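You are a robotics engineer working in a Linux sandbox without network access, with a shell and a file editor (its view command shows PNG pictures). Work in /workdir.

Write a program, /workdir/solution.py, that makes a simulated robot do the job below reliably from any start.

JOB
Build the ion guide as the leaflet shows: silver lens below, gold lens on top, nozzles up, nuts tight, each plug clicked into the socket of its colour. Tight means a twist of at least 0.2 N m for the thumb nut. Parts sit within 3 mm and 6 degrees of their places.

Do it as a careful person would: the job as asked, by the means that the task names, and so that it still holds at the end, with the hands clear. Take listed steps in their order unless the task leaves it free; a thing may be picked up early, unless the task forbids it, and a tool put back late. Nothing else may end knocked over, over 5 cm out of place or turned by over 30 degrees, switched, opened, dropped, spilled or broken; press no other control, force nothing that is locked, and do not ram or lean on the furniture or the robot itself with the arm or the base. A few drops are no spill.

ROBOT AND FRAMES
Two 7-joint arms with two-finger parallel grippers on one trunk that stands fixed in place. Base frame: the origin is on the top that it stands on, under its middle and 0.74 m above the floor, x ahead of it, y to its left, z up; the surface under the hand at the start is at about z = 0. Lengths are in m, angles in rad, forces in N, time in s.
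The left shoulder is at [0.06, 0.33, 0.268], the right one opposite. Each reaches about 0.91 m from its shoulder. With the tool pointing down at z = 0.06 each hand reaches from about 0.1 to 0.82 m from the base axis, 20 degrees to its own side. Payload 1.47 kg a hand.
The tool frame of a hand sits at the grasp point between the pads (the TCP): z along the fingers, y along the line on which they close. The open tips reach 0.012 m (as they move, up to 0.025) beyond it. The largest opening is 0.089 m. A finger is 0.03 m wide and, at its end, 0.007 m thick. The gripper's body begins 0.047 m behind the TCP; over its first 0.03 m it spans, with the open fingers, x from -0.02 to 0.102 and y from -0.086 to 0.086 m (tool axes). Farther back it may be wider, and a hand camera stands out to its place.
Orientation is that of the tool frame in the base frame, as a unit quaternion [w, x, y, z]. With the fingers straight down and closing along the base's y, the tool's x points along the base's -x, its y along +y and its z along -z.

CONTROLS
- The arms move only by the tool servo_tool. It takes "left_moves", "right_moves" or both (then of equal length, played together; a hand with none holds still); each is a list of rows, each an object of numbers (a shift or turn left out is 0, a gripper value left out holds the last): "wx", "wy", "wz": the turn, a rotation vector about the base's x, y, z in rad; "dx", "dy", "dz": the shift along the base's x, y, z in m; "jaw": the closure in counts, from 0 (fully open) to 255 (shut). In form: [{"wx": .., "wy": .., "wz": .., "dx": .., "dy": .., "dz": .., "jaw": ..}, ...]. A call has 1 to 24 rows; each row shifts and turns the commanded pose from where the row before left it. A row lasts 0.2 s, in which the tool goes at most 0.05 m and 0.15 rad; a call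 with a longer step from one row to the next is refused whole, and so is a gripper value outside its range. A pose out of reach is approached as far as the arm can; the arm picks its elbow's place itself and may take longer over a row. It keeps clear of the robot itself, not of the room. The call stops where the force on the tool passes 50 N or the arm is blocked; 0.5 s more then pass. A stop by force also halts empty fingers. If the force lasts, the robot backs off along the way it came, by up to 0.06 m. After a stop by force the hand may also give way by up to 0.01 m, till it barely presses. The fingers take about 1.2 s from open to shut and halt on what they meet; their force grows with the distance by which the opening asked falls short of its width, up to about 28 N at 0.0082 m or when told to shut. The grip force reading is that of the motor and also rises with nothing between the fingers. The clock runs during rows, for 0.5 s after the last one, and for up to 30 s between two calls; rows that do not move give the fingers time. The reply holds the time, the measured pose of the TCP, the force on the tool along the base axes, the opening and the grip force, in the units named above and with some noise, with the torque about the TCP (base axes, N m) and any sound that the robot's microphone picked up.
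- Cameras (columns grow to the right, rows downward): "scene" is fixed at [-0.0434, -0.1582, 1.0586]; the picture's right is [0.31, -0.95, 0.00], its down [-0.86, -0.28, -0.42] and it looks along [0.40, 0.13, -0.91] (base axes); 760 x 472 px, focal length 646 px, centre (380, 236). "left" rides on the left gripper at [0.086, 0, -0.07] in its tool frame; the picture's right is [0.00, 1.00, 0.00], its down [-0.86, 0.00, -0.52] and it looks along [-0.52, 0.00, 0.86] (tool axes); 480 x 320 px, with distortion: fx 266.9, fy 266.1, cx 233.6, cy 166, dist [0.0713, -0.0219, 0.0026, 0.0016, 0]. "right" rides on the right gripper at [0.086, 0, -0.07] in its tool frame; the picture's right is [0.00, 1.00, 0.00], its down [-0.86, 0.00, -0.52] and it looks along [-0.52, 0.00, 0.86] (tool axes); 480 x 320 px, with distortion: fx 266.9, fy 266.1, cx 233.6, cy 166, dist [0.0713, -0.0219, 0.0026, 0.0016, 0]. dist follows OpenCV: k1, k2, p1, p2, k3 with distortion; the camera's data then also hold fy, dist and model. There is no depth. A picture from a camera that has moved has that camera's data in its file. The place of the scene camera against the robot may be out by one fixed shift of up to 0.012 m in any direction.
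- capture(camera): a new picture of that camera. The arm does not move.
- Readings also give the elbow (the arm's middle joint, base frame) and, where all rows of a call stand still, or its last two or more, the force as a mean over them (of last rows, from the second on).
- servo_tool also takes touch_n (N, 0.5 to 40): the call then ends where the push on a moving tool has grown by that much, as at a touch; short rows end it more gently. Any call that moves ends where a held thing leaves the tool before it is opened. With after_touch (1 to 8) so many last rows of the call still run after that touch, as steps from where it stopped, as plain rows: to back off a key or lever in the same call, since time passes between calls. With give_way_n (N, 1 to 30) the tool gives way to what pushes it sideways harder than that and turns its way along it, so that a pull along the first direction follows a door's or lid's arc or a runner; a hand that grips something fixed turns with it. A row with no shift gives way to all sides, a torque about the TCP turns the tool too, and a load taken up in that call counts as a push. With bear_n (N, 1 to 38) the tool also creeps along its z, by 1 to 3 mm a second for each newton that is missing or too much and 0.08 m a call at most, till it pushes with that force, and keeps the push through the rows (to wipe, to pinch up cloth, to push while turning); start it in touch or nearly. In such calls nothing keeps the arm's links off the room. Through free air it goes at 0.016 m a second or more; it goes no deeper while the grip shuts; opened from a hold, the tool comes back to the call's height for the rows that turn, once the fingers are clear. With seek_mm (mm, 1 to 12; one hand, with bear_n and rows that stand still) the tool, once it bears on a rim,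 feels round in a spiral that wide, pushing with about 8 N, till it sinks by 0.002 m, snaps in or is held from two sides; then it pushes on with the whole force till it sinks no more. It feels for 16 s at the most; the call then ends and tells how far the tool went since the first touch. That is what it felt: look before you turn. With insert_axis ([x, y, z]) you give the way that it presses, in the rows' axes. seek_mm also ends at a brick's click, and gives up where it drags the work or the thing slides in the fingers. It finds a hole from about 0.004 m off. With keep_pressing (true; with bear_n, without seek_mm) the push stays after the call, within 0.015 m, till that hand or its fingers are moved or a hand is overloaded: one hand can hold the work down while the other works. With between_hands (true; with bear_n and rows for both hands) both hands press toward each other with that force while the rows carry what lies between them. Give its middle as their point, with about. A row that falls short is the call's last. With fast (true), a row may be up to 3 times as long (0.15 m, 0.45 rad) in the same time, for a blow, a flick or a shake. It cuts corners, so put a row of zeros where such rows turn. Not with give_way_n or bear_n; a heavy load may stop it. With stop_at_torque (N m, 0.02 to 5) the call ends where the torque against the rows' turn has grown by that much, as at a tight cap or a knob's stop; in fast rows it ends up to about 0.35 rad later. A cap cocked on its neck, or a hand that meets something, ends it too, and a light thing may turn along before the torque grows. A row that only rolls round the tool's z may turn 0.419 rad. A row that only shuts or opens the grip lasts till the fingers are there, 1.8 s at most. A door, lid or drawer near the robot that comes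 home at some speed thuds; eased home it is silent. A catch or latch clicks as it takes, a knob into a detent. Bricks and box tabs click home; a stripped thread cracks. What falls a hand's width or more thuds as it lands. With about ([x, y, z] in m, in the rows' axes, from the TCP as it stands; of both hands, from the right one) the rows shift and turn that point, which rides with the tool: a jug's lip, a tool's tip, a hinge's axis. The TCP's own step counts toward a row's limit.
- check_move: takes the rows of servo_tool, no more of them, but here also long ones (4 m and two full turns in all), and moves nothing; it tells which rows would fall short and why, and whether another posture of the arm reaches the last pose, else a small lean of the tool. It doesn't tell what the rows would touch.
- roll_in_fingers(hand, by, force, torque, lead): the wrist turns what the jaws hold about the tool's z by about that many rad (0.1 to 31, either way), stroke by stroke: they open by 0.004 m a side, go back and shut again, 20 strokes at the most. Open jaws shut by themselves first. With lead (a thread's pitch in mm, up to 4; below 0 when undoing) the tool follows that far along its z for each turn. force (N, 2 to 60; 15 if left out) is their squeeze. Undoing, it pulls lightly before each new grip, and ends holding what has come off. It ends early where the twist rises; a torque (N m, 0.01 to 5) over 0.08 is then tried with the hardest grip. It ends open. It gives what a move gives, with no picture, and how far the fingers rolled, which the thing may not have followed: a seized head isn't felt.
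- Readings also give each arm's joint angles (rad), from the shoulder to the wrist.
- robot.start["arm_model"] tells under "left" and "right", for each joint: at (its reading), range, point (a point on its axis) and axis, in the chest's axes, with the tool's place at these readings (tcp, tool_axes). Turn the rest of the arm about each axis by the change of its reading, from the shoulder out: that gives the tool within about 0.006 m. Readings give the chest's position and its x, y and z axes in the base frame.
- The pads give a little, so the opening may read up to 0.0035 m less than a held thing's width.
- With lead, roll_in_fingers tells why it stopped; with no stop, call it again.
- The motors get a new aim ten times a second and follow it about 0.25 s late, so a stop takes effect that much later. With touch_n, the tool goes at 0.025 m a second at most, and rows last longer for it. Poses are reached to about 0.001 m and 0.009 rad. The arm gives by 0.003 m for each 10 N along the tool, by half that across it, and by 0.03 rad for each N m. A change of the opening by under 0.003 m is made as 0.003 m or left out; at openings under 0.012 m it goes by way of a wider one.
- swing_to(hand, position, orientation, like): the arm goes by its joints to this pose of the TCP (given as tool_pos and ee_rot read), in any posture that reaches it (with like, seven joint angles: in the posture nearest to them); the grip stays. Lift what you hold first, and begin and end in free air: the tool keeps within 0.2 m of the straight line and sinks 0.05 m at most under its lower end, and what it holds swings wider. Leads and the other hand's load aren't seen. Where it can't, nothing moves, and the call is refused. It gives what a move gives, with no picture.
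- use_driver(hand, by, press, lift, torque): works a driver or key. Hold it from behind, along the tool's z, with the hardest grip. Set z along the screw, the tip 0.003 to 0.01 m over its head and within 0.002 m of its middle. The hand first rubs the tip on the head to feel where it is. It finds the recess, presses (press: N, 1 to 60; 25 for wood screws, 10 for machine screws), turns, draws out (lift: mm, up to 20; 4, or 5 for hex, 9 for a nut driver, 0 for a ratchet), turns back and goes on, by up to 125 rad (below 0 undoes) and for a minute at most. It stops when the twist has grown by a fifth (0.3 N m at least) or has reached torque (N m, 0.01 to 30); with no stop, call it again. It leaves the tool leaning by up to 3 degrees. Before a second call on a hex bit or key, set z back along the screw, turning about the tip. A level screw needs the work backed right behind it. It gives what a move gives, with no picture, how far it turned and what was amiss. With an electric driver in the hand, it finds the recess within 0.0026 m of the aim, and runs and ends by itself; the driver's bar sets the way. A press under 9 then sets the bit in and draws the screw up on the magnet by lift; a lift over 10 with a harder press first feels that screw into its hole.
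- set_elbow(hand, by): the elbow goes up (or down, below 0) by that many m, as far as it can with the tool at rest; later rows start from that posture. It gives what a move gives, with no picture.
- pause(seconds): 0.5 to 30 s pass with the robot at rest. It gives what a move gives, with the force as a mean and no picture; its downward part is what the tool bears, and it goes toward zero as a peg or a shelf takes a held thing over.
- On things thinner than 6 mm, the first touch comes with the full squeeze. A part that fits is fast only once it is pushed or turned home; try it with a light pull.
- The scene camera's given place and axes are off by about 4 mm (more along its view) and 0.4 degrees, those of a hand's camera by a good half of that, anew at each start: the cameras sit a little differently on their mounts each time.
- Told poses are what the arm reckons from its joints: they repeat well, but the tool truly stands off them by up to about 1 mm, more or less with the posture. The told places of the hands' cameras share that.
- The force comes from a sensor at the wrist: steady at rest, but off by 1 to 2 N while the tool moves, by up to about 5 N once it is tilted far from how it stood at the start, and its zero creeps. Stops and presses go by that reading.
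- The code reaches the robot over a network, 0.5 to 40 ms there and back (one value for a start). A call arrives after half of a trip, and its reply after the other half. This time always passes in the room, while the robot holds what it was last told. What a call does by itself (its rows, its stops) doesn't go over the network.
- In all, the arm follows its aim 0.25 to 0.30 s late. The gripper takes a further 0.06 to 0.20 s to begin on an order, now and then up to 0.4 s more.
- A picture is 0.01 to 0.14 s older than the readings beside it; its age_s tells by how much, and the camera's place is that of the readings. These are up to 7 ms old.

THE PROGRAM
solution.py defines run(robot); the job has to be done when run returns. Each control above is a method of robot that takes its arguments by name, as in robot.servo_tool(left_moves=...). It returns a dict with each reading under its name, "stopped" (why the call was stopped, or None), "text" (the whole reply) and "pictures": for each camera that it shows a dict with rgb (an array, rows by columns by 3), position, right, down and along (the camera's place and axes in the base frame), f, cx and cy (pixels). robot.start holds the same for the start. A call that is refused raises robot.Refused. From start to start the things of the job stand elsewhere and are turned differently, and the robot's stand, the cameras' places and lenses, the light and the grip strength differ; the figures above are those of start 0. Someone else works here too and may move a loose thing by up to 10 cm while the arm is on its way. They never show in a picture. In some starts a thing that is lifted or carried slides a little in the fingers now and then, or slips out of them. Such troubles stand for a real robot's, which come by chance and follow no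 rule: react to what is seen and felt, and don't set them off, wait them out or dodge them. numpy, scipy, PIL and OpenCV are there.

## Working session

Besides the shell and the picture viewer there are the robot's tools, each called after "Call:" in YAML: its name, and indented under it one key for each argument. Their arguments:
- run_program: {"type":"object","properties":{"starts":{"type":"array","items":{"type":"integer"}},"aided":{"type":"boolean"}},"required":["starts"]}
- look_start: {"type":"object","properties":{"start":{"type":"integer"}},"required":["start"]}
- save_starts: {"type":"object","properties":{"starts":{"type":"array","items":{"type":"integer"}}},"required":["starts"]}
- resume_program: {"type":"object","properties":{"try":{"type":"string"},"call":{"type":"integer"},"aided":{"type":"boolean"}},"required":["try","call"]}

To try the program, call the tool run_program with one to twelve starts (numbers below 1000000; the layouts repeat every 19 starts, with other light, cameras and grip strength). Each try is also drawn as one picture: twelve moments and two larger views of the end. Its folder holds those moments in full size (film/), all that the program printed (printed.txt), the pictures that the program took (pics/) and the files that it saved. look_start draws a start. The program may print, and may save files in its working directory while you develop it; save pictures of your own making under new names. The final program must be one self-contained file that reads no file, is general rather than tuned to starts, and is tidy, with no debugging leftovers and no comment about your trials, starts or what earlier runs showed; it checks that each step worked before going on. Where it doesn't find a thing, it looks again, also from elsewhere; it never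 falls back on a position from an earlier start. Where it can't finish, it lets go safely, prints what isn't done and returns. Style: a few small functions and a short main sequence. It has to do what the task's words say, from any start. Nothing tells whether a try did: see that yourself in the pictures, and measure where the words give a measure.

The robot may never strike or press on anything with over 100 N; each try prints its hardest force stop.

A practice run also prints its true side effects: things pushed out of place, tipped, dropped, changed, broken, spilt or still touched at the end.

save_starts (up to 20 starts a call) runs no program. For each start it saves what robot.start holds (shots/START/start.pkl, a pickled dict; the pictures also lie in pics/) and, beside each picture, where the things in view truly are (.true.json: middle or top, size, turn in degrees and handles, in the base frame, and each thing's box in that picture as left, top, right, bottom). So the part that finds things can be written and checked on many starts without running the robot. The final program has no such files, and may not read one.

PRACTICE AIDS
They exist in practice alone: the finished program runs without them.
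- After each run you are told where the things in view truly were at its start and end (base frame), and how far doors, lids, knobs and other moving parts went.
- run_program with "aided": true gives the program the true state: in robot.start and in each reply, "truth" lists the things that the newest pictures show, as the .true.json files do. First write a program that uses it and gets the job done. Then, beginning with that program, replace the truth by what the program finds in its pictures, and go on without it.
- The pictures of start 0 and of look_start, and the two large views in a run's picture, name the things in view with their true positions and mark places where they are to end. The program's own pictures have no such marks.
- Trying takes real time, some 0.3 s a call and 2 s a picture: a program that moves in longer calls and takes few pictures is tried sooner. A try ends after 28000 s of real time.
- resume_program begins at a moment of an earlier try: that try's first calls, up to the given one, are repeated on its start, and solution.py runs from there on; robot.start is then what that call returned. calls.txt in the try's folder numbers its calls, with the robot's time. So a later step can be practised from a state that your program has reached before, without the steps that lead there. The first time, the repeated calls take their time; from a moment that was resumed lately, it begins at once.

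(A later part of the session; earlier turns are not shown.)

```bash
cd /workdir && cat src/a_geometry.py src/b_parts.py
```

```text
"""Builds the ion guide: finds the parts with the hand cameras and stacks them in the leaflet's order."""
import collections
import contextlib
import copy
import functools
import itertools
import re

import cv2
import numpy as np
from scipy import fft
from scipy.spatial.transform import Rotation


# ---------------------------------------------------------------- poses (4 x 4 matrices, metres)

def frame(axes=np.eye(3), origin=(0, 0, 0)):
    pose = np.eye(4)
    pose[:3, :3], pose[:3, 3] = axes, origin
    return pose


def twist(v):
    """The pose of a shift v[:3] and a rotation vector v[3:]."""
    return frame(cv2.Rodrigues(np.array(v[3:6], float))[0], v[:3])


def shift(x=0.0, y=0.0, z=0.0):
    return frame(origin=(x, y, z))


def spin(angle):
    return twist([0, 0, 0, 0, 0, angle])


def pitch(angle):
    return twist([0, 0, 0, 0, angle, 0])


def inverse(pose):
    return np.linalg.inv(pose)


def apply(pose, points):
    return np.asarray(points) @ pose[:3, :3].T + pose[:3, 3]


def length(v):
    return np.linalg.norm(v, axis=-1)


def turn_between(a, b):
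    """The rotation vector, in the base frame, that turns pose a into pose b."""
    return Rotation.from_matrix(b[:3, :3] @ a[:3, :3].T).as_rotvec()


def halfway(a, b):
    return frame(twist([0, 0, 0, *turn_between(a, b) / 2])[:3, :3] @ a[:3, :3], (a + b)[:3, 3] / 2)


def wrap(angle):
    return (angle + np.pi) % (2 * np.pi) - np.pi


# ---------------------------------------------------------------- shapes

def block(size_x, size_y, corner, z0, z1, x=0, y=0):
    """An upright block with rounded corners, given in mm."""
    return np.array([x, y, (z0 + z1) / 2, size_x / 2, size_y / 2, (z1 - z0) / 2, corner]) / 1000


def post(diameter, z0, z1, x=0, y=0):
    return block(diameter, diameter, diameter / 2, z0, z1, x, y)


def rims(solid, step=0.004):
    """Points on the lower and upper rim of a block, and the rim's direction at each."""
    hx, hy, hz, radius = solid[3:]
    a = np.radians(np.arange(0, 91, 5) + 90 * np.arange(4)[:, None])
    corners = np.array([[1, 1], [-1, 1], [-1, -1], [1, -1]])[:, None] * [hx - radius, hy - radius]
    ring = (corners + radius * np.stack([np.cos(a), np.sin(a)], -1)).reshape(-1, 2)
    ring, a = np.vstack([ring, ring[:1]]), np.append(a, 2 * np.pi)
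    run = np.append(0, np.cumsum(length(np.diff(ring, axis=0))))
    count = int(np.clip(run[-1] / step, 20, 120))
    at = (np.arange(count) + 0.5) * run[-1] / count
    x, y, a = (np.tile(np.interp(at, run, v), 2) for v in (ring[:, 0], ring[:, 1], a))
    return solid[:3] + np.c_[x, y, np.repeat([-hz, hz], count)], np.c_[-np.sin(a), np.cos(a), 0 * a]


def skin(solid):
    """Points on a block's rims and on eight upright lines between them."""
    points = rims(solid)[0]
    feet = np.array_split(points, 2)[0][::len(points) // 16]
    return np.vstack([points, *(feet + [0, 0, z] for z in np.arange(0.008, 2 * solid[5], 0.008))])


def flanks(solid, eye):
    """Points on the two upright lines that bound a block as seen from the eye."""
    hx, hy, hz, radius = solid[3:]
    heights = np.linspace(-hz, hz, int(np.clip(hz / 0.0015, 3, 40)) + 2)[1:-1]
    lines = [np.zeros((0, 3))]
    for sign in np.array([[1, 1], [-1, 1], [-1, -1], [1, -1]]):
        centre = solid[:2] + sign * [hx - radius, hy - radius]
        sight = eye[:2] - centre
        if length(sight) > radius:
            for a in np.arctan2(sight[1], sight[0]) + np.array([1, -1]) * np.arccos(radius / length(sight)):
                normal = np.array([np.cos(a), np.sin(a)])
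                if (normal * sign > 0).all():
                    lines.append(np.c_[np.tile(centre + radius * normal, (len(heights), 1)), solid[2] + heights])
    return np.vstack(lines)


def depth_in(local, size):
    """Signed distance of points, given in a block's own frame, from its surface."""
    q = np.abs(local) - size[..., :3]
    x, y, z = q[..., 0] + size[..., 3], q[..., 1] + size[..., 3], q[..., 2]
    flat = np.hypot(np.maximum(x, 0), np.maximum(y, 0)) + np.minimum(np.maximum(x, y), 0) - size[..., 3]
    return np.hypot(np.maximum(flat, 0), np.maximum(z, 0)) + np.minimum(np.maximum(flat, z), 0)


class Shape:
    """A rigid body made of blocks, with round holes. Dim blocks show no edges that can be trusted."""

    def __init__(self, solids, holes=(), dim=()):
        self.solids, self.clear = np.array([*solids, *dim]), solids
        outlines = [rims(s) for s in [*solids, *holes]]
        self.points, self.tangents = (np.vstack(part) for part in zip(*outlines))
        self.skin = np.vstack([skin(s) for s in self.solids])
        self.middle = (self.skin.min(0) + self.skin.max(0)) / 2
        self.extent = self.skin.max(0) - self.middle
        self.radius = length(self.skin - self.middle).max()

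    def edges(self, eye):
        sides = np.vstack([flanks(s, eye) for s in self.clear])
        return np.vstack([self.points, sides]), np.vstack([self.tangents, np.tile([0, 0, 1], (len(sides), 1))])

    def distance(self, points):
        return depth_in(points - self.solids[:, None, :3], self.solids[:, None, 3:]).min(0)

    def hides(self, eye, points):
        """Which points the body hides from the eye."""
        start, half, sight = eye - self.solids[:, :3], self.solids[:, 3:6], points - eye + 1e-12
        enter, leave = 0.0, 1.0
        for axis in range(3):
            ends = [(side * half[:, axis] - start[:, axis])[:, None] / sight[:, axis] for side in (-1, 1)]
            enter, leave = np.maximum(enter, np.minimum(*ends)), np.minimum(leave, np.maximum(*ends))
        k, n = np.nonzero(enter < leave)
        along = enter[k, n] + np.linspace(0.1, 0.9, 5)[:, None] * (leave - enter)[k, n]
        inside = depth_in(start[k] + along[..., None] * sight[n], self.solids[k, 3:]).min(0) < -0.0002
        return np.bincount(n[inside], minlength=len(points)) > 0


def clearance(shape, pose, bodies, enough=0.03):
    """How far a shape stays from the bodies (shape, pose), up to `enough`."""
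    gap = enough
    for other, place in bodies:
        relative = inverse(place) @ pose
        if length(apply(relative, shape.middle) - other.middle) < shape.radius + other.radius + gap:
            for a, b, a_to_b in ((shape, other, relative), (other, shape, inverse(relative))):
                points = apply(a_to_b, a.skin)
                near = points[(np.abs(points - b.middle) < b.extent + gap).all(1)]
                gap = b.distance(near).min(initial=gap)
    return gap


# ---------------------------------------------------------------- the things on the table (mm)

STUD_X, SOCKET_X, SOCKET_Y = 45, 26, -48
ROD_HOLES, RACK_BORES = list(itertools.product((-10.6, 10.6), repeat=2)), (-69, -23, 23, 69)
LENS = Shape([block(114, 50, 18, 0, 4), post(20, 4, 12)],
             [post(6.8, 0, 4, -STUD_X), post(6.8, 0, 4, STUD_X), post(8, 0, 12)])
PLUG = Shape([post(4.8, 1, 9), post(13.4, 9.6, 32)])
SHAPES = {
    "flange": Shape([post(130.6, 17.2, 18), post(6, 18, 178, -STUD_X), post(6, 18, 178, STUD_X),
                     post(14, 18, 28, -SOCKET_X, SOCKET_Y), post(14, 18, 28, SOCKET_X, SOCKET_Y)],
                    [post(8, 0, 18), post(5.4, 18, 28, -SOCKET_X, SOCKET_Y), post(5.4, 18, 28, SOCKET_X, SOCKET_Y)],
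                    [post(130.4, 0, 17.2)]),
    "silver lens": LENS, "gold lens": LENS, "red plug": PLUG, "blue plug": PLUG,
    "yoke": Shape([block(114, 50, 18, 0, 10)], [post(6.8, 0, 10, -STUD_X), post(6.8, 0, 10, STUD_X), post(12, 0, 10),
                                                *(post(8.7, 0, 10, x, y) for x, y in ROD_HOLES)]),
    "spacer": Shape([post(16.7, 0, 12)], [post(6.6, 0, 12)]),
    "rod": Shape([post(5.4, 0, 108), post(8, 2, 106), post(16, 9, 99)]),
    "nut": Shape([post(15, 0, 8), post(26.3, 8, 20)], [post(6.6, 0, 20)]),
    "rack": Shape([block(186, 50, 8, 0, 24)], [post(17, 3, 24, x) for x in RACK_BORES]),
    "leaflet": Shape([block(324, 420, 1, -4, 0, 162)]),
    "stand": Shape([block(90, 40, 6, 0, 14)], [post(5.8, 0, 14, -25), post(5.8, 0, 14, 25)]),
    "tray": Shape([block(140, 150, 1, 0, 4), block(8, 136, 1, 4, 15, -25), block(8, 136, 1, 4, 15, 25)]),
}
STOCK = ["leaflet", "flange", "gold lens", *["yoke"] * 2, "silver lens", "tray", "rack", "stand",
         *["nut"] * 2, *["spacer"] * 4, "red plug", "blue plug"]
RACK_SLOTS = [shift(x / 1000, 0, 0.003) for x in RACK_BORES]
TRAY_HEIGHT, STUD_TOP, LEAFLET_SLOPE = 0.015, 0.178, 0.955
ON_STUDS, PLUGS = ("silver lens", "gold lens", "yoke", "spacer", "nut"), ("red plug", "blue plug")
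ROBOT_FEET = Shape([post(90, 0, 45), block(130, 60, 5, 45, 100, -10), post(50, 100, 1000, -20),
                    *(part for y in (-330, 330) for part in (post(126, 0, 10, 60, y), post(92, 10, 200, 60, y),
                                                             block(60, 60, 5, 0, 70, -10, y)))])
# The room round its own feet, mast and shoulders that the robot keeps a hand out of.
ROBOT_BERTH = Shape([post(100, 0, 45), block(140, 70, 10, 45, 105, -10), post(62, 100, 1000, -20),
                     *(block(128, 116, 2, 0, 45, 57, y) for y in (-330, 330)),
                     *(post(*size, 60, y) for y in (-330, 330)
                       for size in ((122, 45, 90), (106, 90, 205), (194, 205, 335)))])

# Lowest and highest brightness, red over green and green over blue (logarithms), against the table's.
PAINTS = {
    "red": [(-1.6, 0.45, -0.3), (0.6, 2.5, 0.3)], "blue": [(-1.6, -0.5, -2.5), (0.6, 0.1, -0.33)],
    "gold": [(-1.4, -0.05, 0.3), (1.0, 0.6, 3.0)], "tan": [(-1.2, 0.09, 0.13), (0.6, 0.35, 0.5)],
    "cream": [(0.1, 0.0, 0.0), (2.0, 0.16, 0.2)], "silver": [(-0.4, -0.02, -0.04), (2.0, 0.14, 0.1)],
    "dark": [(-4.0, -0.1, -0.12), (-0.38, 0.16, 0.14)], "table": [(-0.5, -0.035, -0.035), (0.25, 0.035, 0.035)],
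}


def patch(kind, index, *scales):
    """Rings of points inside one of a thing's blocks."""
    solid = SHAPES[kind].solids[index]
    rim = np.array_split(rims(solid)[0], 2)[1]
    return np.vstack([solid[:3] + (rim - solid[:3]) * [s, s, 0.5] for s in scales])


# Where each thing shows which paint, and how much that counts in telling it.
PLUG_BODY, PLUG_PIN = (np.outer(np.linspace(*ends, 7), [0, 0, 0.001]) for ends in ((12, 30), (3, 7)))
COLOURS = {
    "flange": {"red": (patch("flange", 3, 0.6), 0.6), "blue": (patch("flange", 4, 0.6), 0.6)},
    "red plug": {"red": (PLUG_BODY, 1), "gold": (PLUG_PIN, 0.4)},
    "blue plug": {"blue": (PLUG_BODY, 1), "gold": (PLUG_PIN, 0.4)},
    "silver lens": {"silver": (patch("silver lens", 0, 0.6, 0.85), 1)},
    "gold lens": {"gold": (patch("gold lens", 0, 0.6, 0.85), 1)},
    "yoke": {"cream": (patch("yoke", 0, 0.7, 0.85), 0.8)},
    "spacer": {"tan": (patch("spacer", 0, 0.72), 1)},
    "nut": {"dark": (patch("nut", 1, 0.5, 0.8), 1)},
    "rod": {},
    "rack": {"dark": (patch("rack", 0, 0.85), 1)},
    "stand": {"dark": (patch("stand", 0, 0.8), 1)},
    "tray": {"dark": (patch("tray", 0, 0.95), 1)},
    "leaflet": {"cream": (patch("leaflet", 0, 0.97) * [0.3, 1, 1], 1)},
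}


def lying(radius, middle):
    return shift(z=radius) @ pitch(-np.pi / 2) @ shift(z=-middle)


def turns(count, span=2 * np.pi):
    return np.arange(count) * span / count


# How each thing may rest, the usual way first: its pose, the height of the outline that shows best from above,
# and the turns to try.
UPRIGHT, UPSIDE_DOWN = np.eye(4), twist([0, 0, 0, np.pi, 0, 0])
LENS_RESTS = [(shift(z=z), z + 0.004, turns(30, np.pi)) for z in (TRAY_HEIGHT, 0)]
PLUG_RESTS = [(lying(0.007, 0.021), 0.007, turns(18)), (shift(z=0.033) @ UPSIDE_DOWN, 0.024, [0])]
RESTS = {
    "leaflet": [(pitch(-LEAFLET_SLOPE), 0.0, np.radians(np.arange(-24, 25, 2)))],
    "flange": [(UPRIGHT, 0.018, turns(48))],
    "tray": [(UPRIGHT, 0.004, turns(36, np.pi))],
    "rack": [(UPRIGHT, 0.024, turns(45, np.pi))],
    "stand": [(UPRIGHT, 0.014, turns(24, np.pi))],
    "silver lens": LENS_RESTS, "gold lens": LENS_RESTS, "red plug": PLUG_RESTS, "blue plug": PLUG_RESTS,
    "yoke": [(UPRIGHT, 0.010, turns(30, np.pi))],
    "nut": [(UPRIGHT, 0.020, [0]), (shift(z=0.020) @ UPSIDE_DOWN, 0.012, [0]), (lying(0.0135, 0.014), 0.0135, turns(18))],
    "spacer": [(UPRIGHT, 0.012, [0]), (lying(0.0085, 0.006), 0.0085, turns(12, np.pi))],
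    "rod": [(lying(0.008, 0.054), 0.008, turns(36, np.pi))],
}
LEDGES = (0.0, 0.011, 0.022)
LEANING_IN_BORE = shift(0.023, 0, 0.058) @ pitch(0.54) @ shift(z=-0.054)


def fingertip(opening):
    """How far the fingertips reach beyond the TCP at an opening."""
    return np.sqrt(0.055 ** 2 - ((opening - 0.018) / 2) ** 2) - 0.030


@functools.lru_cache(maxsize=None)
def fingers(opening_mm):
    tip, gap = 1000 * fingertip(opening_mm / 1000), opening_mm / 2
    return Shape([block(size_x, outer - inner, 1, tip - top, tip - bottom, 0, side * (gap + (outer + inner) / 2))
                  for side in (-1, 1) for size_x, inner, outer, bottom, top in
                  ((30, 0, 7, 0, 12), (30, 0, 13, 12, 60), (38, 2, 42, 46, 85))])


HAND = Shape([block(54, 108, 10, -81, -47, 5), block(98, 108, 10, -150, -81, -8), post(96, -295, -150),
              block(52, 14, 1, -126, -82, 58), block(44, 36, 1, -100, -62, 91)])
```

```bash
cd /workdir && cat src/c_vision.py src/d_arm.py
```

```text
# ---------------------------------------------------------------- pictures

def camera_pose(picture):
    axes = np.c_[picture["right"], picture["down"], picture["along"]]
    return frame(Rotation.from_matrix(axes).as_matrix(), picture["position"])


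class View:
    """One picture, with the tool's pose, the camera's pose on it and the bodies (shape, pose) that may hide things."""

    def __init__(self, picture, tool, mount, blockers):
        self.tool, self.mount, self.blockers = tool, mount, blockers
        self.focal = np.array([picture["f"], picture.get("fy", picture["f"])])
        self.centre = np.array([picture["cx"], picture["cy"]])
        self.distortion = np.array(picture.get("dist", np.zeros(5)), float)
        self.rgb = np.asarray(picture["rgb"], np.float32)
        self.size = np.array(self.rgb.shape[1::-1])
        self.smooth = cv2.GaussianBlur(self.rgb, (0, 0), 0.6)
        logs = np.log(self.smooth + 4)
        self.tones = np.dstack([logs.mean(-1), logs[..., 0] - logs[..., 1], logs[..., 1] - logs[..., 2]])

    @property
    def camera(self):
        return self.tool @ self.mount

    def balance(self, tint):
        """Makes the tones relative to the table's, whose tint in this camera is given."""
        self.tones -= tint
        bare = length(self.tones[..., 1:]) < 0.03
        if bare.any():
            self.tones[..., 0] -= np.percentile(self.tones[..., 0][bare], 60)

    def behind(self, bodies):
        view = copy.copy(self)
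        view.blockers = [*self.blockers, *bodies]
        return view

    def painted(self, paint):
        return cv2.inRange(self.tones, *np.array(PAINTS[paint])).astype(np.float32) / 255

    def project(self, points):
        """The pixels of points given in the camera's frame."""
        x, y = np.moveaxis(points[..., :2] / np.maximum(points[..., 2:], 1e-3), -1, 0)
        k1, k2, p1, p2 = self.distortion[:4]
        r = np.minimum(x * x + y * y, 1.5)
        g = 1 + r * (k1 + r * k2)
        bent = [x * g + 2 * p1 * x * y + p2 * (r + 2 * x * x), y * g + p1 * (r + 2 * y * y) + 2 * p2 * x * y]
        return np.stack(bent, -1) * self.focal + self.centre

    def pixels(self, points):
        return self.project(apply(inverse(self.camera), points))

    def sees(self, points, bodies=()):
        pixels = self.pixels(points)
        seen = ((pixels > 4) & (pixels < self.size - 5)).all(-1)
        for shape, pose in [*self.blockers, *bodies]:
            back = inverse(pose)
            seen[seen] = ~shape.hides(apply(back, self.camera[:3, 3]), apply(back, points[seen]))
        return seen

    def outline(self, shape, pose):
        """The edge points of a shape that are in view, their pixels and the edges' normals in the picture."""
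        points, tangents = shape.edges(apply(inverse(pose), self.camera[:3, 3]))
        seen = self.sees(apply(pose, points), [(shape, pose)])
        points, tangents = points[seen], tangents[seen]
        pixels = self.pixels(apply(pose, points))
        run = self.pixels(apply(pose, points + 1e-4 * tangents)) - pixels
        return points, pixels, run[:, ::-1] * [1, -1] / (length(run)[:, None] + 1e-12)

    def match(self, shape, pose, reach):
        """Looks across each edge of a shape, by up to reach pixels, for the edge in the picture."""
        points, pixels, normals = self.outline(shape, pose)
        if not len(points):
            return points, pixels, normals, np.zeros(0)
        steps = np.arange(-reach - 1, reach + 1.1, 0.5)
        lines = pixels[:, None] + steps[:, None] * normals[:, None]
        profile = sample(self.smooth, lines, cv2.INTER_CUBIC)
        slope, steps = length(profile[:, 2:] - profile[:, :-2]), steps[1:-1]
        before, here, after = slope[:, :-2], slope[:, 1:-1], slope[:, 2:]
        merit = np.where((here >= before) & (here > after), np.sqrt(here) / (1 + (steps[1:-1] / reach) ** 2), 0)
        pick = np.arange(len(points)), merit.argmax(1)
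        before, here, after = before[pick], here[pick], after[pick]
        offset = steps[1:-1][pick[1]] + 0.25 * (before - after) / np.minimum(before - 2 * here + after, -1e-6)
        strength = np.where(merit[pick] > 0, np.clip((here - 4) / 12, 0, 1), 0)
        return points, pixels + np.clip(offset, -reach, reach)[:, None] * normals, normals, strength


def sample(image, pixels, mode=cv2.INTER_LINEAR):
    return cv2.remap(image, np.asarray(pixels, np.float32), None, mode, borderMode=cv2.BORDER_REPLICATE)


def align(shape, views, seen_from, doubt, reaches=(6, 3, 1.5, 1.5)):
    """Fits a shape's edges to pictures. seen_from(v, view) is the shape's pose in a view's camera for the
    parameters v, and doubt tells how far each may be from zero. Gives v and the share of edges found."""
    v, doubt = np.zeros(len(doubt)), np.array(doubt)
    trust = len(views) * shape.radius / 0.0008  # neighbouring edge points err alike, so a small thing tells little
    for reach in reaches:
        matches = [view.match(shape, view.camera @ seen_from(v, view), reach) for view in views]
        strength = np.concatenate([m[3] for m in matches])

        def misses(w):
            return np.concatenate([((view.project(apply(seen_from(w, view), points)) - pixels) * normals).sum(1)
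                                   for view, (points, pixels, normals, _) in zip(views, matches)])

        slopes = np.stack([misses(v + 1e-5 * e) - misses(v) for e in np.eye(len(v))], 1) / 1e-5
        for _ in range(4):
            miss = misses(v)
            weighted = slopes.T * strength * trust / max(len(miss), 12) / (1 + (2 * miss / reach) ** 2) ** 2
            v = v - np.linalg.solve(weighted @ slopes + np.diag(doubt ** -2.0), weighted @ miss + v / doubt ** 2)
    return v, (strength * (np.abs(misses(v)) < 0.8)).sum() / max(len(strength), 12)


def refine(shape, pose, views, doubt):
    """The fitted pose of a shape; doubt is given for shifts along and turns about the base's axes."""
    about = shift(*apply(pose, shape.middle))
    rest = inverse(about) @ pose
    v, share = align(shape, views, lambda w, view: inverse(view.camera) @ about @ twist(w) @ rest, doubt)
    return about @ twist(v) @ rest, share


def paint_share(kind, pose, views):
    """How much of a thing's paint shows where it should."""
    share = 1.0
    for paint, (spots, weight) in COLOURS[kind].items():
        points = apply(pose, spots)
        hits = np.concatenate([sample(v.painted(paint), v.pixels(points)[None])[0][v.sees(points)] for v in views])
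        share *= 1 - weight + weight * (hits.sum() + 1) / (len(hits) + 1)
    return share


def table_tint(views):
    """The tones of the bare table in one camera's pictures."""
    points = grid(np.arange(0.12, 0.43, 0.02), np.arange(-0.5, 0.51, 0.02), 0).reshape(-1, 3)
    return np.median(np.vstack([sample(v.tones, v.pixels(points)[None])[0][v.sees(points)] for v in views]), 0)


def grid(xs, ys, z):
    return np.stack(np.broadcast_arrays(xs[None], ys[:, None], float(z)), -1)


# ---------------------------------------------------------------- finding things from above

TABLE_TOP, BACK_OF_TABLE = np.array([[-0.10, -0.68], [0.68, 0.68]]), np.array([[0.36, -0.6], [0.64, 0.6]])


def ground_maps(views, region, z, cell, paints, bodies):
    """Maps of a region of the level plane z, averaged over the views: edge directions, then each paint."""
    step = round(0.012 / cell)
    xs, ys = (np.arange(low + (step - 1) / 2 * cell, high, step * cell) for low, high in region.T)
    points = grid(xs, ys, z)
    total = np.zeros((step * len(ys), step * len(xs), 3 + len(paints)), np.float32)
    for view in views:
        seen = view.sees(points.reshape(-1, 3), bodies).reshape(points.shape[:2])
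        if not seen.any():
            continue
        x, y, w, h = cv2.boundingRect(cv2.dilate(seen.astype(np.uint8), None))
        size, window = (step * w, step * h), np.s_[y:y + h, x:x + w]
        pixels = np.clip(view.pixels(points[window]), -500, 1500).astype(np.float32)
        flat = cv2.resize(sample(view.smooth, cv2.resize(pixels, None, fx=2 * step, fy=2 * step)), size)
        gx, gy = (cv2.Sobel(flat, -1, *order, scale=1 / 8) for order in ((1, 0), (0, 1)))
        xx, yy, xy = (cv2.transform(v, np.ones((1, 3))) for v in (gx * gx, gy * gy, gx * gy))
        layers = [np.ones_like(xx), (xx - yy) / (xx + yy + 50), 2 * xy / (xx + yy + 50)]
        layers += [sample(view.painted(paint), cv2.resize(pixels, size)) for paint in paints]
        weight = cv2.resize(seen[window].astype(np.float32), size) ** 2
        total[step * y:step * (y + h), step * x:step * (x + w)] += np.dstack(layers) * weight[..., None]
    return np.moveaxis(total[..., 1:] / np.maximum(total[..., :1], 0.9), -1, 0)


def overlap(spectrum, points, values, cell):
    """For every place on a map, the mean product of the map and a pattern of points put there."""
    pattern = np.zeros(spectrum.shape, np.complex64)
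    column, row = np.round(points[:, :2] / cell).astype(int).T
    np.add.at(pattern, (row, column), values / len(points))
    return np.maximum(fft.ifft2(spectrum * fft.fft2(pattern).conj()).real, 0)


def score_map(kind, rest, views, region, bodies):
    """How well a thing's outline and colours fit at each place of a region, at its best turn there."""
    pose, z, angles = rest
    shape = SHAPES[kind]
    cell = 0.0015 if shape.radius < 0.03 else 0.003
    along, across, *paints = ground_maps(views, region, z, cell, COLOURS[kind], bodies)
    size = [fft.next_fast_len(n + int(shape.radius / cell)) for n in along.shape]
    edges, *paints = (fft.fft2(layer, size) for layer in [along + 1j * across, *paints])
    points, tangents = shape.edges(apply(inverse(pose), [0, 0, 10]))
    points, tangents = apply(pose, points), tangents @ pose[:3, :3].T
    keep = (points[:, 2] > z - 0.001) & (points[:, 2] < z + 0.011) & (np.abs(tangents[:, 2]) < 0.9)
    direction = np.arctan2(tangents[keep, 1], tangents[keep, 0])
    best, best_angle = np.zeros((2, *size), np.float32)
    for angle in angles:
        score = overlap(edges, apply(spin(angle), points[keep]), -np.exp(2j * (direction + angle)), cell)
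        for paint, (spots, weight) in zip(paints, COLOURS[kind].values()):
            score *= 1 - weight + weight * overlap(paint, apply(spin(angle) @ pose, spots), 1.0, cell)
        best_angle[score > best] = angle
        np.maximum(best, score, out=best)
    return best[:along.shape[0], :along.shape[1]], best_angle, cell


def candidates(kind, rest, views, bodies, most):
    """The likeliest poses of a thing that rests in a certain way, as (score, pose)."""
    region = BACK_OF_TABLE if kind == "leaflet" else TABLE_TOP
    scores, angles, cell = score_map(kind, rest, views, region, bodies)
    rows, columns = np.indices(scores.shape)
    for _ in range(most):
        row, column = np.unravel_index(scores.argmax(), scores.shape)
        place = region[0] + cell * np.array([column, row])
        yield float(scores[row, column]), shift(*place) @ spin(angles[row, column]) @ rest[0]
        scores[np.hypot(rows - row, columns - column) * cell < min(0.8 * SHAPES[kind].radius, 0.04)] = 0


# ---------------------------------------------------------------- the arms

DOWN, NOWHERE = pitch(np.pi), shift(z=-10)
WIDE_OPEN = 0.0885
TRAVEL_HEIGHT, SWING_HEIGHT = 0.28, 0.25


class Failure(Exception):
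    """The job can't be finished."""


class Setback(Exception):
    """A step did not work; it may be tried again."""


class Blocked(Setback):
    """An arm can't take the way that was chosen for it."""


class Missing(Setback):
    """A thing is not where it should be."""

    def __init__(self, thing):
        super().__init__(f"the {thing.kind} is not where it should be")
        self.thing = thing


def pointing(place, yaw, tilt=0.0):
    """A tool pose: the fingers point down, turned by yaw and then tilted about the line on which they close."""
    return shift(*place) @ spin(yaw) @ pitch(tilt) @ DOWN


def tilt_of(tool):
    return np.arctan2(tool[2, 0], -tool[2, 2])


def rows_through(poses, stride):
    """Servo rows, none longer than the stride, along straight lines through some poses."""
    rows = []
    for start, end in zip(poses, poses[1:]):
        step = np.r_[end[:3, 3] - start[:3, 3], turn_between(start, end)]
        count = int(max(length(step[:3]) / stride, length(step[3:]) / 0.14)) + 1
        rows += [dict(zip(("dx", "dy", "dz", "wx", "wy", "wz"), (step / count).tolist()))] * count
    return rows


class Arm:
    """One arm: its kinematics, the pose that it was last sent to, its readings and its camera."""

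    def __init__(self, robot, side):
        self.robot, self.side, self.sign = robot, side, 1 if side == "left" else -1
        model = robot.start["arm_model"][side]
        chest = frame(np.transpose(robot.start["chest axes"]), robot.start["chest position"])
        self.zero, self.limits = np.array(model["at"]), np.array(model["range"]) + [0.06, -0.06]
        self.pivots, self.axes = apply(chest, model["point"]), np.array(model["axis"]) @ chest[:3, :3].T
        self.tool = chest @ frame(Rotation.from_matrix(np.transpose(model["tool_axes"])).as_matrix(), model["tcp"])
        self.note(robot.start)
        self.aim, self.mount = self.pose, inverse(self.pose) @ camera_pose(robot.start["pictures"][side])
        self.parking = self.lookout(45, 0.3)
        self.parked_links = self.links(self.posture(self.parking)[None])
        self.tint, self.calibrated, self.sounds = None, False, []
        self.load, self.grip, self.as_taken, self.way = None, None, None, None

    def note(self, reply):
        w, *xyz = reply[f"{self.side}_ee_rot"]
        self.pose = frame(Rotation.from_quat([*xyz, w]).as_matrix(), reply[f"{self.side}_tool_pos"])
        self.joints = np.array(reply[f"{self.side}_joint angles"])
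        self.opening = reply[f"{self.side}_opening"]
        self.stopped = reply.get("stopped") or ""

    def forward(self, joints):
        """Tool poses, joint places and joint axes for rows of joint angles."""
        pose, pivots, axes = np.tile(np.eye(4), (len(joints), 1, 1)), [], []
        for pivot, axis, angles in zip(self.pivots, self.axes, (joints - self.zero).T):
            pivots.append(pose[:, :3, :3] @ pivot + pose[:, :3, 3])
            axes.append(pose[:, :3, :3] @ axis)
            step = np.tile(np.eye(4), (len(joints), 1, 1))
            step[:, :3, :3] = Rotation.from_rotvec(np.outer(angles, axis)).as_matrix()
            step[:, :3, 3] = pivot - step[:, :3, :3] @ pivot
            pose = pose @ step
        return pose @ self.tool, np.stack(pivots, 1), np.stack(axes, 1)

    def solve(self, targets, joints, free_roll=False):
        """Joint angles near the given ones for each target pose, and how freely the arm moves there (0: no reach)."""
        for _ in range(40 if free_roll else 15):
            poses, pivots, axes = self.forward(joints)
            turn = Rotation.from_matrix(targets[:, :3, :3] @ poses[:, :3, :3].transpose(0, 2, 1)).as_rotvec()
            error = np.c_[targets[:, :3, 3] - poses[:, :3, 3], 0.3 * turn]
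            slopes = np.concatenate([np.cross(axes, poses[:, None, :3, 3] - pivots), 0.3 * axes], 2)
            square = slopes.transpose(0, 2, 1) @ slopes
            if length(error).max() < 0.0005:
                break
            step = (slopes @ np.linalg.solve(square + 2e-4 * np.eye(6), error[..., None]))[..., 0]
            joints = joints + step * 0.4 / np.maximum(np.abs(step).max(1, keepdims=True), 0.4)
            joints[:, :6] = np.clip(joints[:, :6], *self.limits[:6].T)
        if free_roll:
            joints[:, 6] = wrap(joints[:, 6])
        reached = (length(error) < 0.001) & (np.abs(joints[:, 6]) < self.limits[6, 1] - 0.1)
        return joints, reached * np.sqrt(np.abs(np.linalg.eigvalsh(square)[:, 0]))

    def seeds(self, targets, swivels):
        """Postures to start from: the arm faces the wrist's place, with its elbow up or swung aside."""
        wrists = targets[:, :3, 3] - 0.25 * targets[:, :3, 2] - self.pivots[0]
        facings = np.sign(self.axes[0, 2]) * np.arctan2(wrists[:, 1], wrists[:, 0])
        return np.array([[facing + swivel, 0.6 * abs(swivel) - 0.2, -swivel, 1.9, 0, 1.2, 0]
                         for facing, swivel in zip(facings, swivels)])

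    def posture(self, target):
        return self.solve(target[None], self.seeds(target[None], [0]), free_roll=True)[0][0]

    def follow(self, routes, swivels):
        """The postures along each of some routes (rows of poses), and the least ease of motion on it."""
        steps = [self.solve(routes[:, 0], self.seeds(routes[:, 0], swivels), free_roll=True)]
        for poses in routes.swapaxes(0, 1)[1:]:
            steps.append(self.solve(poses, steps[-1][0]))
        postures, ease = zip(*steps)
        return np.stack(postures, 1), np.min(ease, 0)

    def lookout(self, bearing, radius, tilt=0.0, turn=0.0):
        """A pose high over the table, at a bearing (degrees, outward from straight ahead) from the arm's foot."""
        bearing = self.sign * np.radians(bearing)
        place = self.pivots[0, :2] + radius * np.array([np.cos(bearing), np.sin(bearing)])
        return pointing([*place, 0.33], bearing + self.sign * turn + np.pi, tilt)

    def links(self, joints):
        """Points along the middle of the arm from the shoulder to the wrist, for rows of joint angles."""
        pivots = self.forward(joints)[1][:, [1, 3, 4, 5]]
        share = np.linspace(0.2, 1, 5)[:, None, None, None]
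        return (pivots[:, :-1] + share * np.diff(pivots, axis=1)).reshape(-1, 3)

    def command(self, control, **arguments):
        reply = getattr(self.robot, control)(**arguments)
        self.note(reply)
        self.sounds.append(str(reply.get("heard")))
        if self.load and ("left the tool" in self.stopped or self.opening < self.grip.width - 0.005):
            part, self.load, self.aim = self.load, None, self.pose
            part.lose()
            raise Missing(part)
        return reply

    def is_at(self, pose):
        return length(self.pose[:3, 3] - pose[:3, 3]) < 0.003 and length(turn_between(self.pose, pose)) < 0.04

    def move(self, *targets, stride=0.045, **options):
        """Takes the tool along straight lines through the poses; tells whether it went all the way."""
        rows = rows_through([self.aim, *targets], stride)
        for first in range(0, len(rows), 24):
            self.command("servo_tool", **{f"{self.side}_moves": rows[first:first + 24]}, **options)
            if self.stopped:
                break
        arrived = not self.stopped and self.is_at(targets[-1])
        on_line = shift(z=self.pose[2, 3] - targets[-1][2, 3]) @ targets[-1]
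        self.aim = targets[-1] if arrived else on_line if self.is_at(on_line) else self.pose
        return arrived

    def go(self, *targets, **options):
        if not self.move(*targets, **options):
            raise Blocked(f"the {self.side} hand did not get through")

    def could_go(self, *targets):
        reply = self.robot.check_move(**{f"{self.side}_moves": rows_through([self.aim, *targets], 1.0)})
        return f"{self.side} hand would fall short" not in reply

    def lower(self, depth, force, speed=0.025):
        """Goes straight down until it feels a push; tells how far it came."""
        start = self.aim[2, 3]
        self.move(shift(z=-depth) @ self.aim, stride=0.045 if speed >= 0.025 else 0.2 * speed, touch_n=force)
        return start - self.pose[2, 3]

    def swing(self, target, joints=None):
        x, y, z, w = Rotation.from_matrix(target[:3, :3]).as_quat().tolist()
        try:
            self.command("swing_to", hand=self.side, position=target[:3, 3].tolist(), orientation=[w, x, y, z],
                         like=(self.posture(target) if joints is None else joints).tolist())
        except self.robot.Refused:
            return False
        self.aim = target if self.is_at(target) else self.pose
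        return self.is_at(target)

    def set_jaws(self, opening):
        closure = int(np.clip(round((WIDE_OPEN - opening) / 0.000346), 0, 255))
        self.command("servo_tool", **{f"{self.side}_moves": [{"jaw": closure}]})

    def look(self):
        self.command("pause", seconds=0.5)
        picture = self.robot.capture(camera=self.side)["pictures"][self.side]
        blockers = [(ROBOT_FEET, UPRIGHT), (fingers(round(1000 * self.opening)), self.pose)]
        view = View(picture, self.pose, self.mount, blockers)
        if self.tint is not None:
            view.balance(self.tint)
        return view
```

```bash
cd /workdir && cat src/e_bench.py src/f_plan.py
```

```text
# ---------------------------------------------------------------- what stands where

class Thing:
    """A thing on the table; its pose is kept relative to the thing or hand that carries it, if any."""

    def __init__(self, kind, pose=NOWHERE, carrier=None):
        self.kind, self.shape = kind, SHAPES[kind]
        self.mounted, self.strayed, self.bound_for, self.missed_at = False, False, None, []
        self.put(pose, carrier)

    def put(self, pose, carrier=None):
        self.carrier, self.offset = carrier, inverse(carrier.pose) @ pose if carrier else pose

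    @property
    def pose(self):
        return self.carrier.pose @ self.offset if self.carrier else self.offset

    @property
    def lost(self):
        return self.pose[2, 3] < -1

    def lose(self):
        self.strayed = True
        self.missed_at.append(self.pose)
        self.put(NOWHERE)

    @contextlib.contextmanager
    def supposed_at(self, pose):
        kept = self.carrier, self.offset
        self.put(pose)
        try:
            yield
        finally:
            self.carrier, self.offset = kept


class Bench:
    """The two arms, the things on the table, and the ways that turned out to be blocked."""

    def __init__(self, robot):
        self.arms = [Arm(robot, side) for side in ("left", "right")]
        self.things = [Thing(kind) for kind in STOCK]
        self.dead_ends, self.last_way, self.regrip = [], None, False
        self.flange, self.rack = self.all("flange")[0], self.all("rack")[0]
        self.things += [Thing("rod", self.rack.pose @ slot, self.rack) for slot in RACK_SLOTS]

    def other(self, arm):
        return self.arms[arm is self.arms[0]]

    def all(self, kind, mounted=False):
        return [thing for thing in self.things if thing.kind == kind and thing.mounted == mounted]

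    def bodies(self, *left_out):
        """The robot's feet, then all that stands on the table, as (shape, pose)."""
        standing = (thing for thing in self.things if thing not in left_out and thing.carrier not in self.arms)
        return [(ROBOT_FEET, UPRIGHT), *((thing.shape, thing.pose) for thing in standing if not thing.lost)]

    def free_slots(self, rod):
        feet = [other.pose[:3, 3] for other in self.all("rod") if other is not rod]
        slots = [self.rack.pose @ slot for slot in RACK_SLOTS]
        return [slot for slot in slots if all(length(slot[:3, 3] - foot) > 0.02 for foot in feet)]

    def misgiving(self, arm, tool):
        """How much a tool pose is like those that failed before; 1 or more rules it out."""
        return sum(max(1.2 - length(turn_between(tool, way.tool)) / 0.5, 0) for way in self.dead_ends
                   if arm is way.arm and length(tool[:3, 3] - way.tool[:3, 3]) < 0.04)

    def start_afresh(self, trouble):
        """When no way is left, gives those that failed before another chance."""
        error = Blocked(trouble) if self.dead_ends else Failure(trouble)
        self.dead_ends, self.last_way = [], None
        raise error

    def travel(self, arm, target, joints=None):
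        """Swings an arm to a pose high over the table, with the other arm out of its way."""
        other = self.other(arm)
        for low in (hand for hand in self.arms if hand.aim[2, 3] < SWING_HEIGHT):
            low.go(shift(z=TRAVEL_HEIGHT - low.aim[2, 3]) @ low.aim, touch_n=15)
        if not other.is_at(other.parking):
            other.swing(other.parking)
        if not (arm.swing(target, joints) or arm.swing(arm.parking) and arm.swing(target, joints)):
            raise Blocked(f"the {arm.side} arm found no way")


# ---------------------------------------------------------------- choosing how to hold and where to reach

# A part's width, the height on its axis where the pads close, how far the fingertips may reach below that,
# the hand's best and greatest tilt at the part's seat, and the number of turns that leave the part the same.
Hold = collections.namedtuple("Hold", "width height depths best_tilt most_tilt symmetry")
LENS_HOLD = Hold(0.050, 0.002, (0.006, 0.0025), 0.0, 0.1, 2)
PLUG_HOLD = Hold(0.014, 0.022, (0.0058,), -0.6, 0.85, 24)
HOLDS = {
    "silver lens": LENS_HOLD, "gold lens": LENS_HOLD, "red plug": PLUG_HOLD, "blue plug": PLUG_HOLD,
    "yoke": Hold(0.050, 0.005, (0.004,), 0.0, 0.1, 2),
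    "spacer": Hold(0.017, 0.006, (0.005,), 0.8, 0.85, 48),
    "rod": Hold(0.008, 0.104, (0.004,), 0.0, 0.2, 24),
    "nut": Hold(0.027, 0.014, (0.008,), 0.0, 0.85, 24),
}
TILTS = (0.0, 0.3, -0.3, 0.6, -0.6, -0.68, 0.8, -0.8, 0.97, -0.97)
SPARE_OPENINGS, RELEASE_OPENING, HOVER = (0.014, 0.075), 0.008, 0.05
MAST = (-0.02, 0.0)
PILLARS = [((0.06, 0.33), 0.2), ((0.06, -0.33), 0.2), (MAST, 0.14)]
BENDS = [(1.0, 0.0), (0.78, 0.0), (0.85, 0.7)]

# The tool's pose in the part's frame, the width that is held, and whether the part can be mounted that way.
Grip = collections.namedtuple("Grip", "cost pose width fits_seat")
# One way to a part: the part's pose, the tool's pose there, the route down to it and the posture at its top.
Reach = collections.namedtuple("Reach", "cost arm grip opening pose tool route joints")


def holding_points(part):
    """Where a part can be held: (whether that is only a makeshift, point, turn of the hand, width, depths)."""
    hold, lies = HOLDS[part.kind], abs(part.pose[2, 2]) < 0.95
    point, yaws = np.array([0, 0, hold.height]), (0, np.pi)[:1 + lies]
    if part.kind == "rod" and abs(part.pose[2, 2]) < 0.7:
        return [(True, [0, 0, 0.075], yaw, 0.016, (0.007,)) for yaw in yaws]
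    points = [(False, point, yaw, hold.width, hold.depths) for yaw in yaws]
    if hold.symmetry == 2:
        points += [(True, point + [x, 0, 0], 0, hold.width, hold.depths) for x in (-0.028, 0.028)]
    elif abs(part.pose[2, 2]) < 0.1:
        points += [(True, part.shape.middle, yaw + np.pi / 2, 2 * part.shape.extent[2], hold.depths) for yaw in yaws]
    return points


def grips(part):
    """The grips that can take a part as it rests; a tilted pad has its lowest corner under the point that is held."""
    hold, across = HOLDS[part.kind], part.pose[:3, 1]
    ahead = np.cross(across, [0, 0, 1]) / length(across[:2])
    level = frame(np.c_[ahead, across, np.cross(ahead, across)])
    for makeshift, point, yaw, width, depths in holding_points(part):
        for tilt, depth in itertools.product(TILTS, depths):
            side, corner = np.copysign(0.015, tilt), max(1 - abs(tilt) / 0.8, 0) ** 2
            pose = (inverse(part.pose) @ shift(*apply(part.pose, point)) @ level @ spin(yaw)
                    @ pointing([side * corner, 0, -depth], 0, tilt) @ shift(side, 0, -fingertip(width)))
            seat_tilt = tilt_of(pose)
            fits_seat = not makeshift and abs(seat_tilt) < hold.most_tilt
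            cost = 1.5 * abs(seat_tilt - hold.best_tilt) if fits_seat else 1 + makeshift + abs(tilt)
            yield Grip(cost + 2 * depths.index(depth), pose, width, fits_seat)


def alike(kind, pose, grip):
    """The poses in which a part looks the same and can be held from above with level jaws."""
    poses = np.array([pose @ spin(angle) for angle in turns(HOLDS[kind].symmetry)])
    slope = np.abs(poses[:, 2, 1])
    return poses[((poses @ grip.pose)[:, 2, 2] < -0.5) & (slope < slope.min() + 0.1)]


def hand_gap(tool, openings, bodies):
    """The room that is left round the hand in a pose; below zero it does not fit there."""
    jaws = [fingers(round(1000 * opening)) for opening in openings]
    lowest = [apply(tool, shape.skin)[:, 2].min() for shape in (HAND, *jaws)]
    if lowest[0] < 0.004 or min(lowest) < -0.001:
        return -1.0
    return min(clearance(HAND, tool, bodies) - 0.004, *(clearance(shape, tool, bodies) - 0.0006 for shape in jaws))


def crowding(tool, opening):
    """Grows from 0 to 1 as the hand nears the robot itself; at 1 the robot won't go there."""
    jaws = fingers(round(1000 * opening))
    return 1 - min(clearance(shape, tool, [(ROBOT_BERTH, UPRIGHT)], 0.05) for shape in (HAND, jaws)) / 0.05


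def berthed(pose, share=1.0):
    """The nearest pose that is well away from the robot's own pillars."""
    for pillar, berth in PILLARS:
        away = pose[:2, 3] - pillar
        pose = shift(*away * max(share * berth / length(away) - 1, 0)) @ pose
    return pose


def hemmed_in(pose):
    """How much closer a pose is to one of the robot's pillars than is comfortable."""
    return length((berthed(pose) - pose)[:2, 3])


def route_to(tool, height, share=0.0, righting=0.0):
    """Five poses from a height down to a tool pose. With a share of the berth round the robot's pillars,
    the hand comes down that far out, with some of its tilt righted, and then goes in along its fingers."""
    righted = pitch(-righting * tilt_of(tool) / 3)
    hover = tool @ shift(z=-HOVER) @ righted if share else shift(z=HOVER) @ tool
    corner = berthed(hover, share) @ righted @ righted
    return np.array([*(shift(z=share * (height - corner[2, 3])) @ corner for share in (1, 0.5, 0)), hover, tool])


def is_upright(route):
    return np.allclose(route[0, :2, 3], route[-1, :2, 3])


def way_is_free(bench, part, way, postures, bodies):
    """Whether the arm's links, its hand and the part that it carries keep clear of everything on a way."""
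    points, tools = way.arm.links(postures), [*way.route[:-1], *map(halfway, way.route, way.route[1:])]
    carried = [] if is_upright(way.route) else tools @ inverse(way.grip.pose)
    return (points[:, 2].min() > 0.08 and length(points[:, :2] - MAST).min() > 0.1
            and length(points[:, None] - bench.other(way.arm).parked_links).min() > 0.15
            and all(shape.distance(apply(inverse(pose), points)).min() > 0.095 for shape, pose in bodies[1:])
            and all(hand_gap(tool, [way.opening], bodies) > 0 and crowding(tool, way.opening) < 1 for tool in tools)
            and all(clearance(part.shape, pose, bodies) > 0 for pose in carried))


def reach(bench, arm, part, pose, grip, spare, slides=(0.0,)):
    """The best way for an arm to a part in a pose, or None. The hand is open by `spare` there;
    where it has no room, it may stop short by one of the slides."""
    bodies, poses, opening = bench.bodies(part), alike(part.kind, pose, grip), min(grip.width + spare, WIDE_OPEN)
    if not len(poses):
        return None
    height = TRAVEL_HEIGHT + HOLDS[part.kind].height
    bends = BENDS if spare in SPARE_OPENINGS and hemmed_in(pose) else [()]
    routes = [route_to(tool, height, *bend) for bend in bends for tool in poses @ grip.pose]
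    swivels, routes = np.repeat([0, -0.7, 0.7], len(routes)), np.array(3 * routes)
    postures, ease = arm.follow(routes, swivels)
    costs, best = 0.1 / np.maximum(ease, 1e-3) + np.abs(swivels) + 5 * spare, None
    for i in np.argsort(costs)[:np.count_nonzero(ease > 0.04)]:
        if best and best.cost < costs[i] + 0.3:
            break
        for slide in slides:
            tool = shift(z=slide) @ routes[i, -1]
            gap = hand_gap(tool, (grip.width, opening), bodies)
            if gap > 0:
                risks = crowding(tool, opening), bench.misgiving(arm, tool)
                cost = costs[i] + 10 * slide + max(0, 1 - gap / 0.008) + 2 * sum(risks)
                route = route_to(tool, height) if slide else routes[i]
                way = Reach(cost, arm, grip, opening, poses[i % len(poses)], tool, route, postures[i, 0])
                better = not best or cost < best.cost
                if better and max(risks) < 1 and way_is_free(bench, part, way, postures[i], bodies):
                    best = way
                break
    return best


def takings(bench, part, options):
    """The reaches that can take a part with one of the grips, the better grips first.
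    Close to a pillar, wide open fingers may pass on either side of it."""
    spares = SPARE_OPENINGS[:1 + (hemmed_in(part.pose) > 0.06)]
    for grip, arm in itertools.product(sorted(options, key=lambda grip: grip.cost), bench.arms):
        if take := cheapest(filter(None, (reach(bench, arm, part, part.pose, grip, spare) for spare in spares))):
            yield take


def way_to_seat(bench, arm, part, grip, seat):
    """The best reach that brings a part, held in a grip, to its seat or far down the studs, or None."""
    slides = np.arange(0, max((STUD_TOP - 0.055 - seat[2, 3]) * (part.kind in ON_STUDS), 0.001), 0.008)
    return reach(bench, arm, part, seat, grip, RELEASE_OPENING, slides) if grip.fits_seat else None


def taking_for_seat(bench, part, seat):
    """The best reach that takes a part so that it can go straight to its seat, or None."""
    best, best_cost = None, np.inf
    for take in takings(bench, part, [grip for grip in grips(part) if grip.fits_seat]):
        if best_cost < take.grip.cost + 2:
            break
        leave = way_to_seat(bench, take.arm, part, take.grip, seat)
        if leave and take.grip.cost + take.cost + leave.cost < best_cost:
            best, best_cost = take, take.grip.cost + take.cost + leave.cost
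    return best


def free_spots(bench, part):
    """Resting poses for a part: in the rack, or on the bare table, the roomiest and easiest to reach first."""
    if part.kind == "rod":
        yield from bench.free_slots(part)
    points = grid(np.arange(0.14, 0.45, 0.02), np.arange(-0.5, 0.51, 0.02), 0.005).reshape(-1, 3)
    room = np.min([shape.distance(apply(inverse(pose), points)) for shape, pose in bench.bodies(part)], 0)
    merit = np.minimum(room - part.shape.radius, 0.06) - 0.1 * length(points - [0.3, 0, 0])
    for pillar, berth in PILLARS:
        merit -= 0.4 * np.maximum(berth + 0.05 - length(points[:, :2] - pillar), 0)
    for _ in range(8):
        best = merit.argmax()
        for rest, _, angles in RESTS[part.kind] * bool(room[best] > part.shape.radius + 0.005):
            if apply(rest, part.shape.skin)[:, 2].min() < 0.001:
                yield from (shift(*points[best, :2]) @ spin(angle) @ rest for angle in angles[::len(angles) // 6 or 1])
        merit[length(points - points[best]) < 0.07] = -1


def ways_aside(bench, arm, part, grip, seat):
    """The reaches that set a part, held in a grip, on a free spot; with a seat, only spots that lead on to it."""
    for spot in free_spots(bench, part):
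        leave = reach(bench, arm, part, spot, grip, RELEASE_OPENING)
        with part.supposed_at(spot):
            onward = leave if seat is None or not leave else taking_for_seat(bench, part, seat)
        if onward:
            yield leave._replace(cost=leave.cost + onward.cost + onward.grip.cost)


def cheapest(ways, among=8):
    return min(itertools.islice(ways, among), key=lambda way: way.cost, default=None)


def taking_for_detour(bench, part, seat):
    """A reach that takes a part so that it can be set down where it is better to take, or None."""
    takes = sorted(itertools.islice(takings(bench, part, grips(part)), 12), key=lambda take: take.cost + take.grip.cost)
    for goal, take in itertools.product((seat, None), takes):
        if any(ways_aside(bench, take.arm, part, take.grip, goal)):
            return take._replace(grip=take.grip._replace(fits_seat=False))
    return None
```

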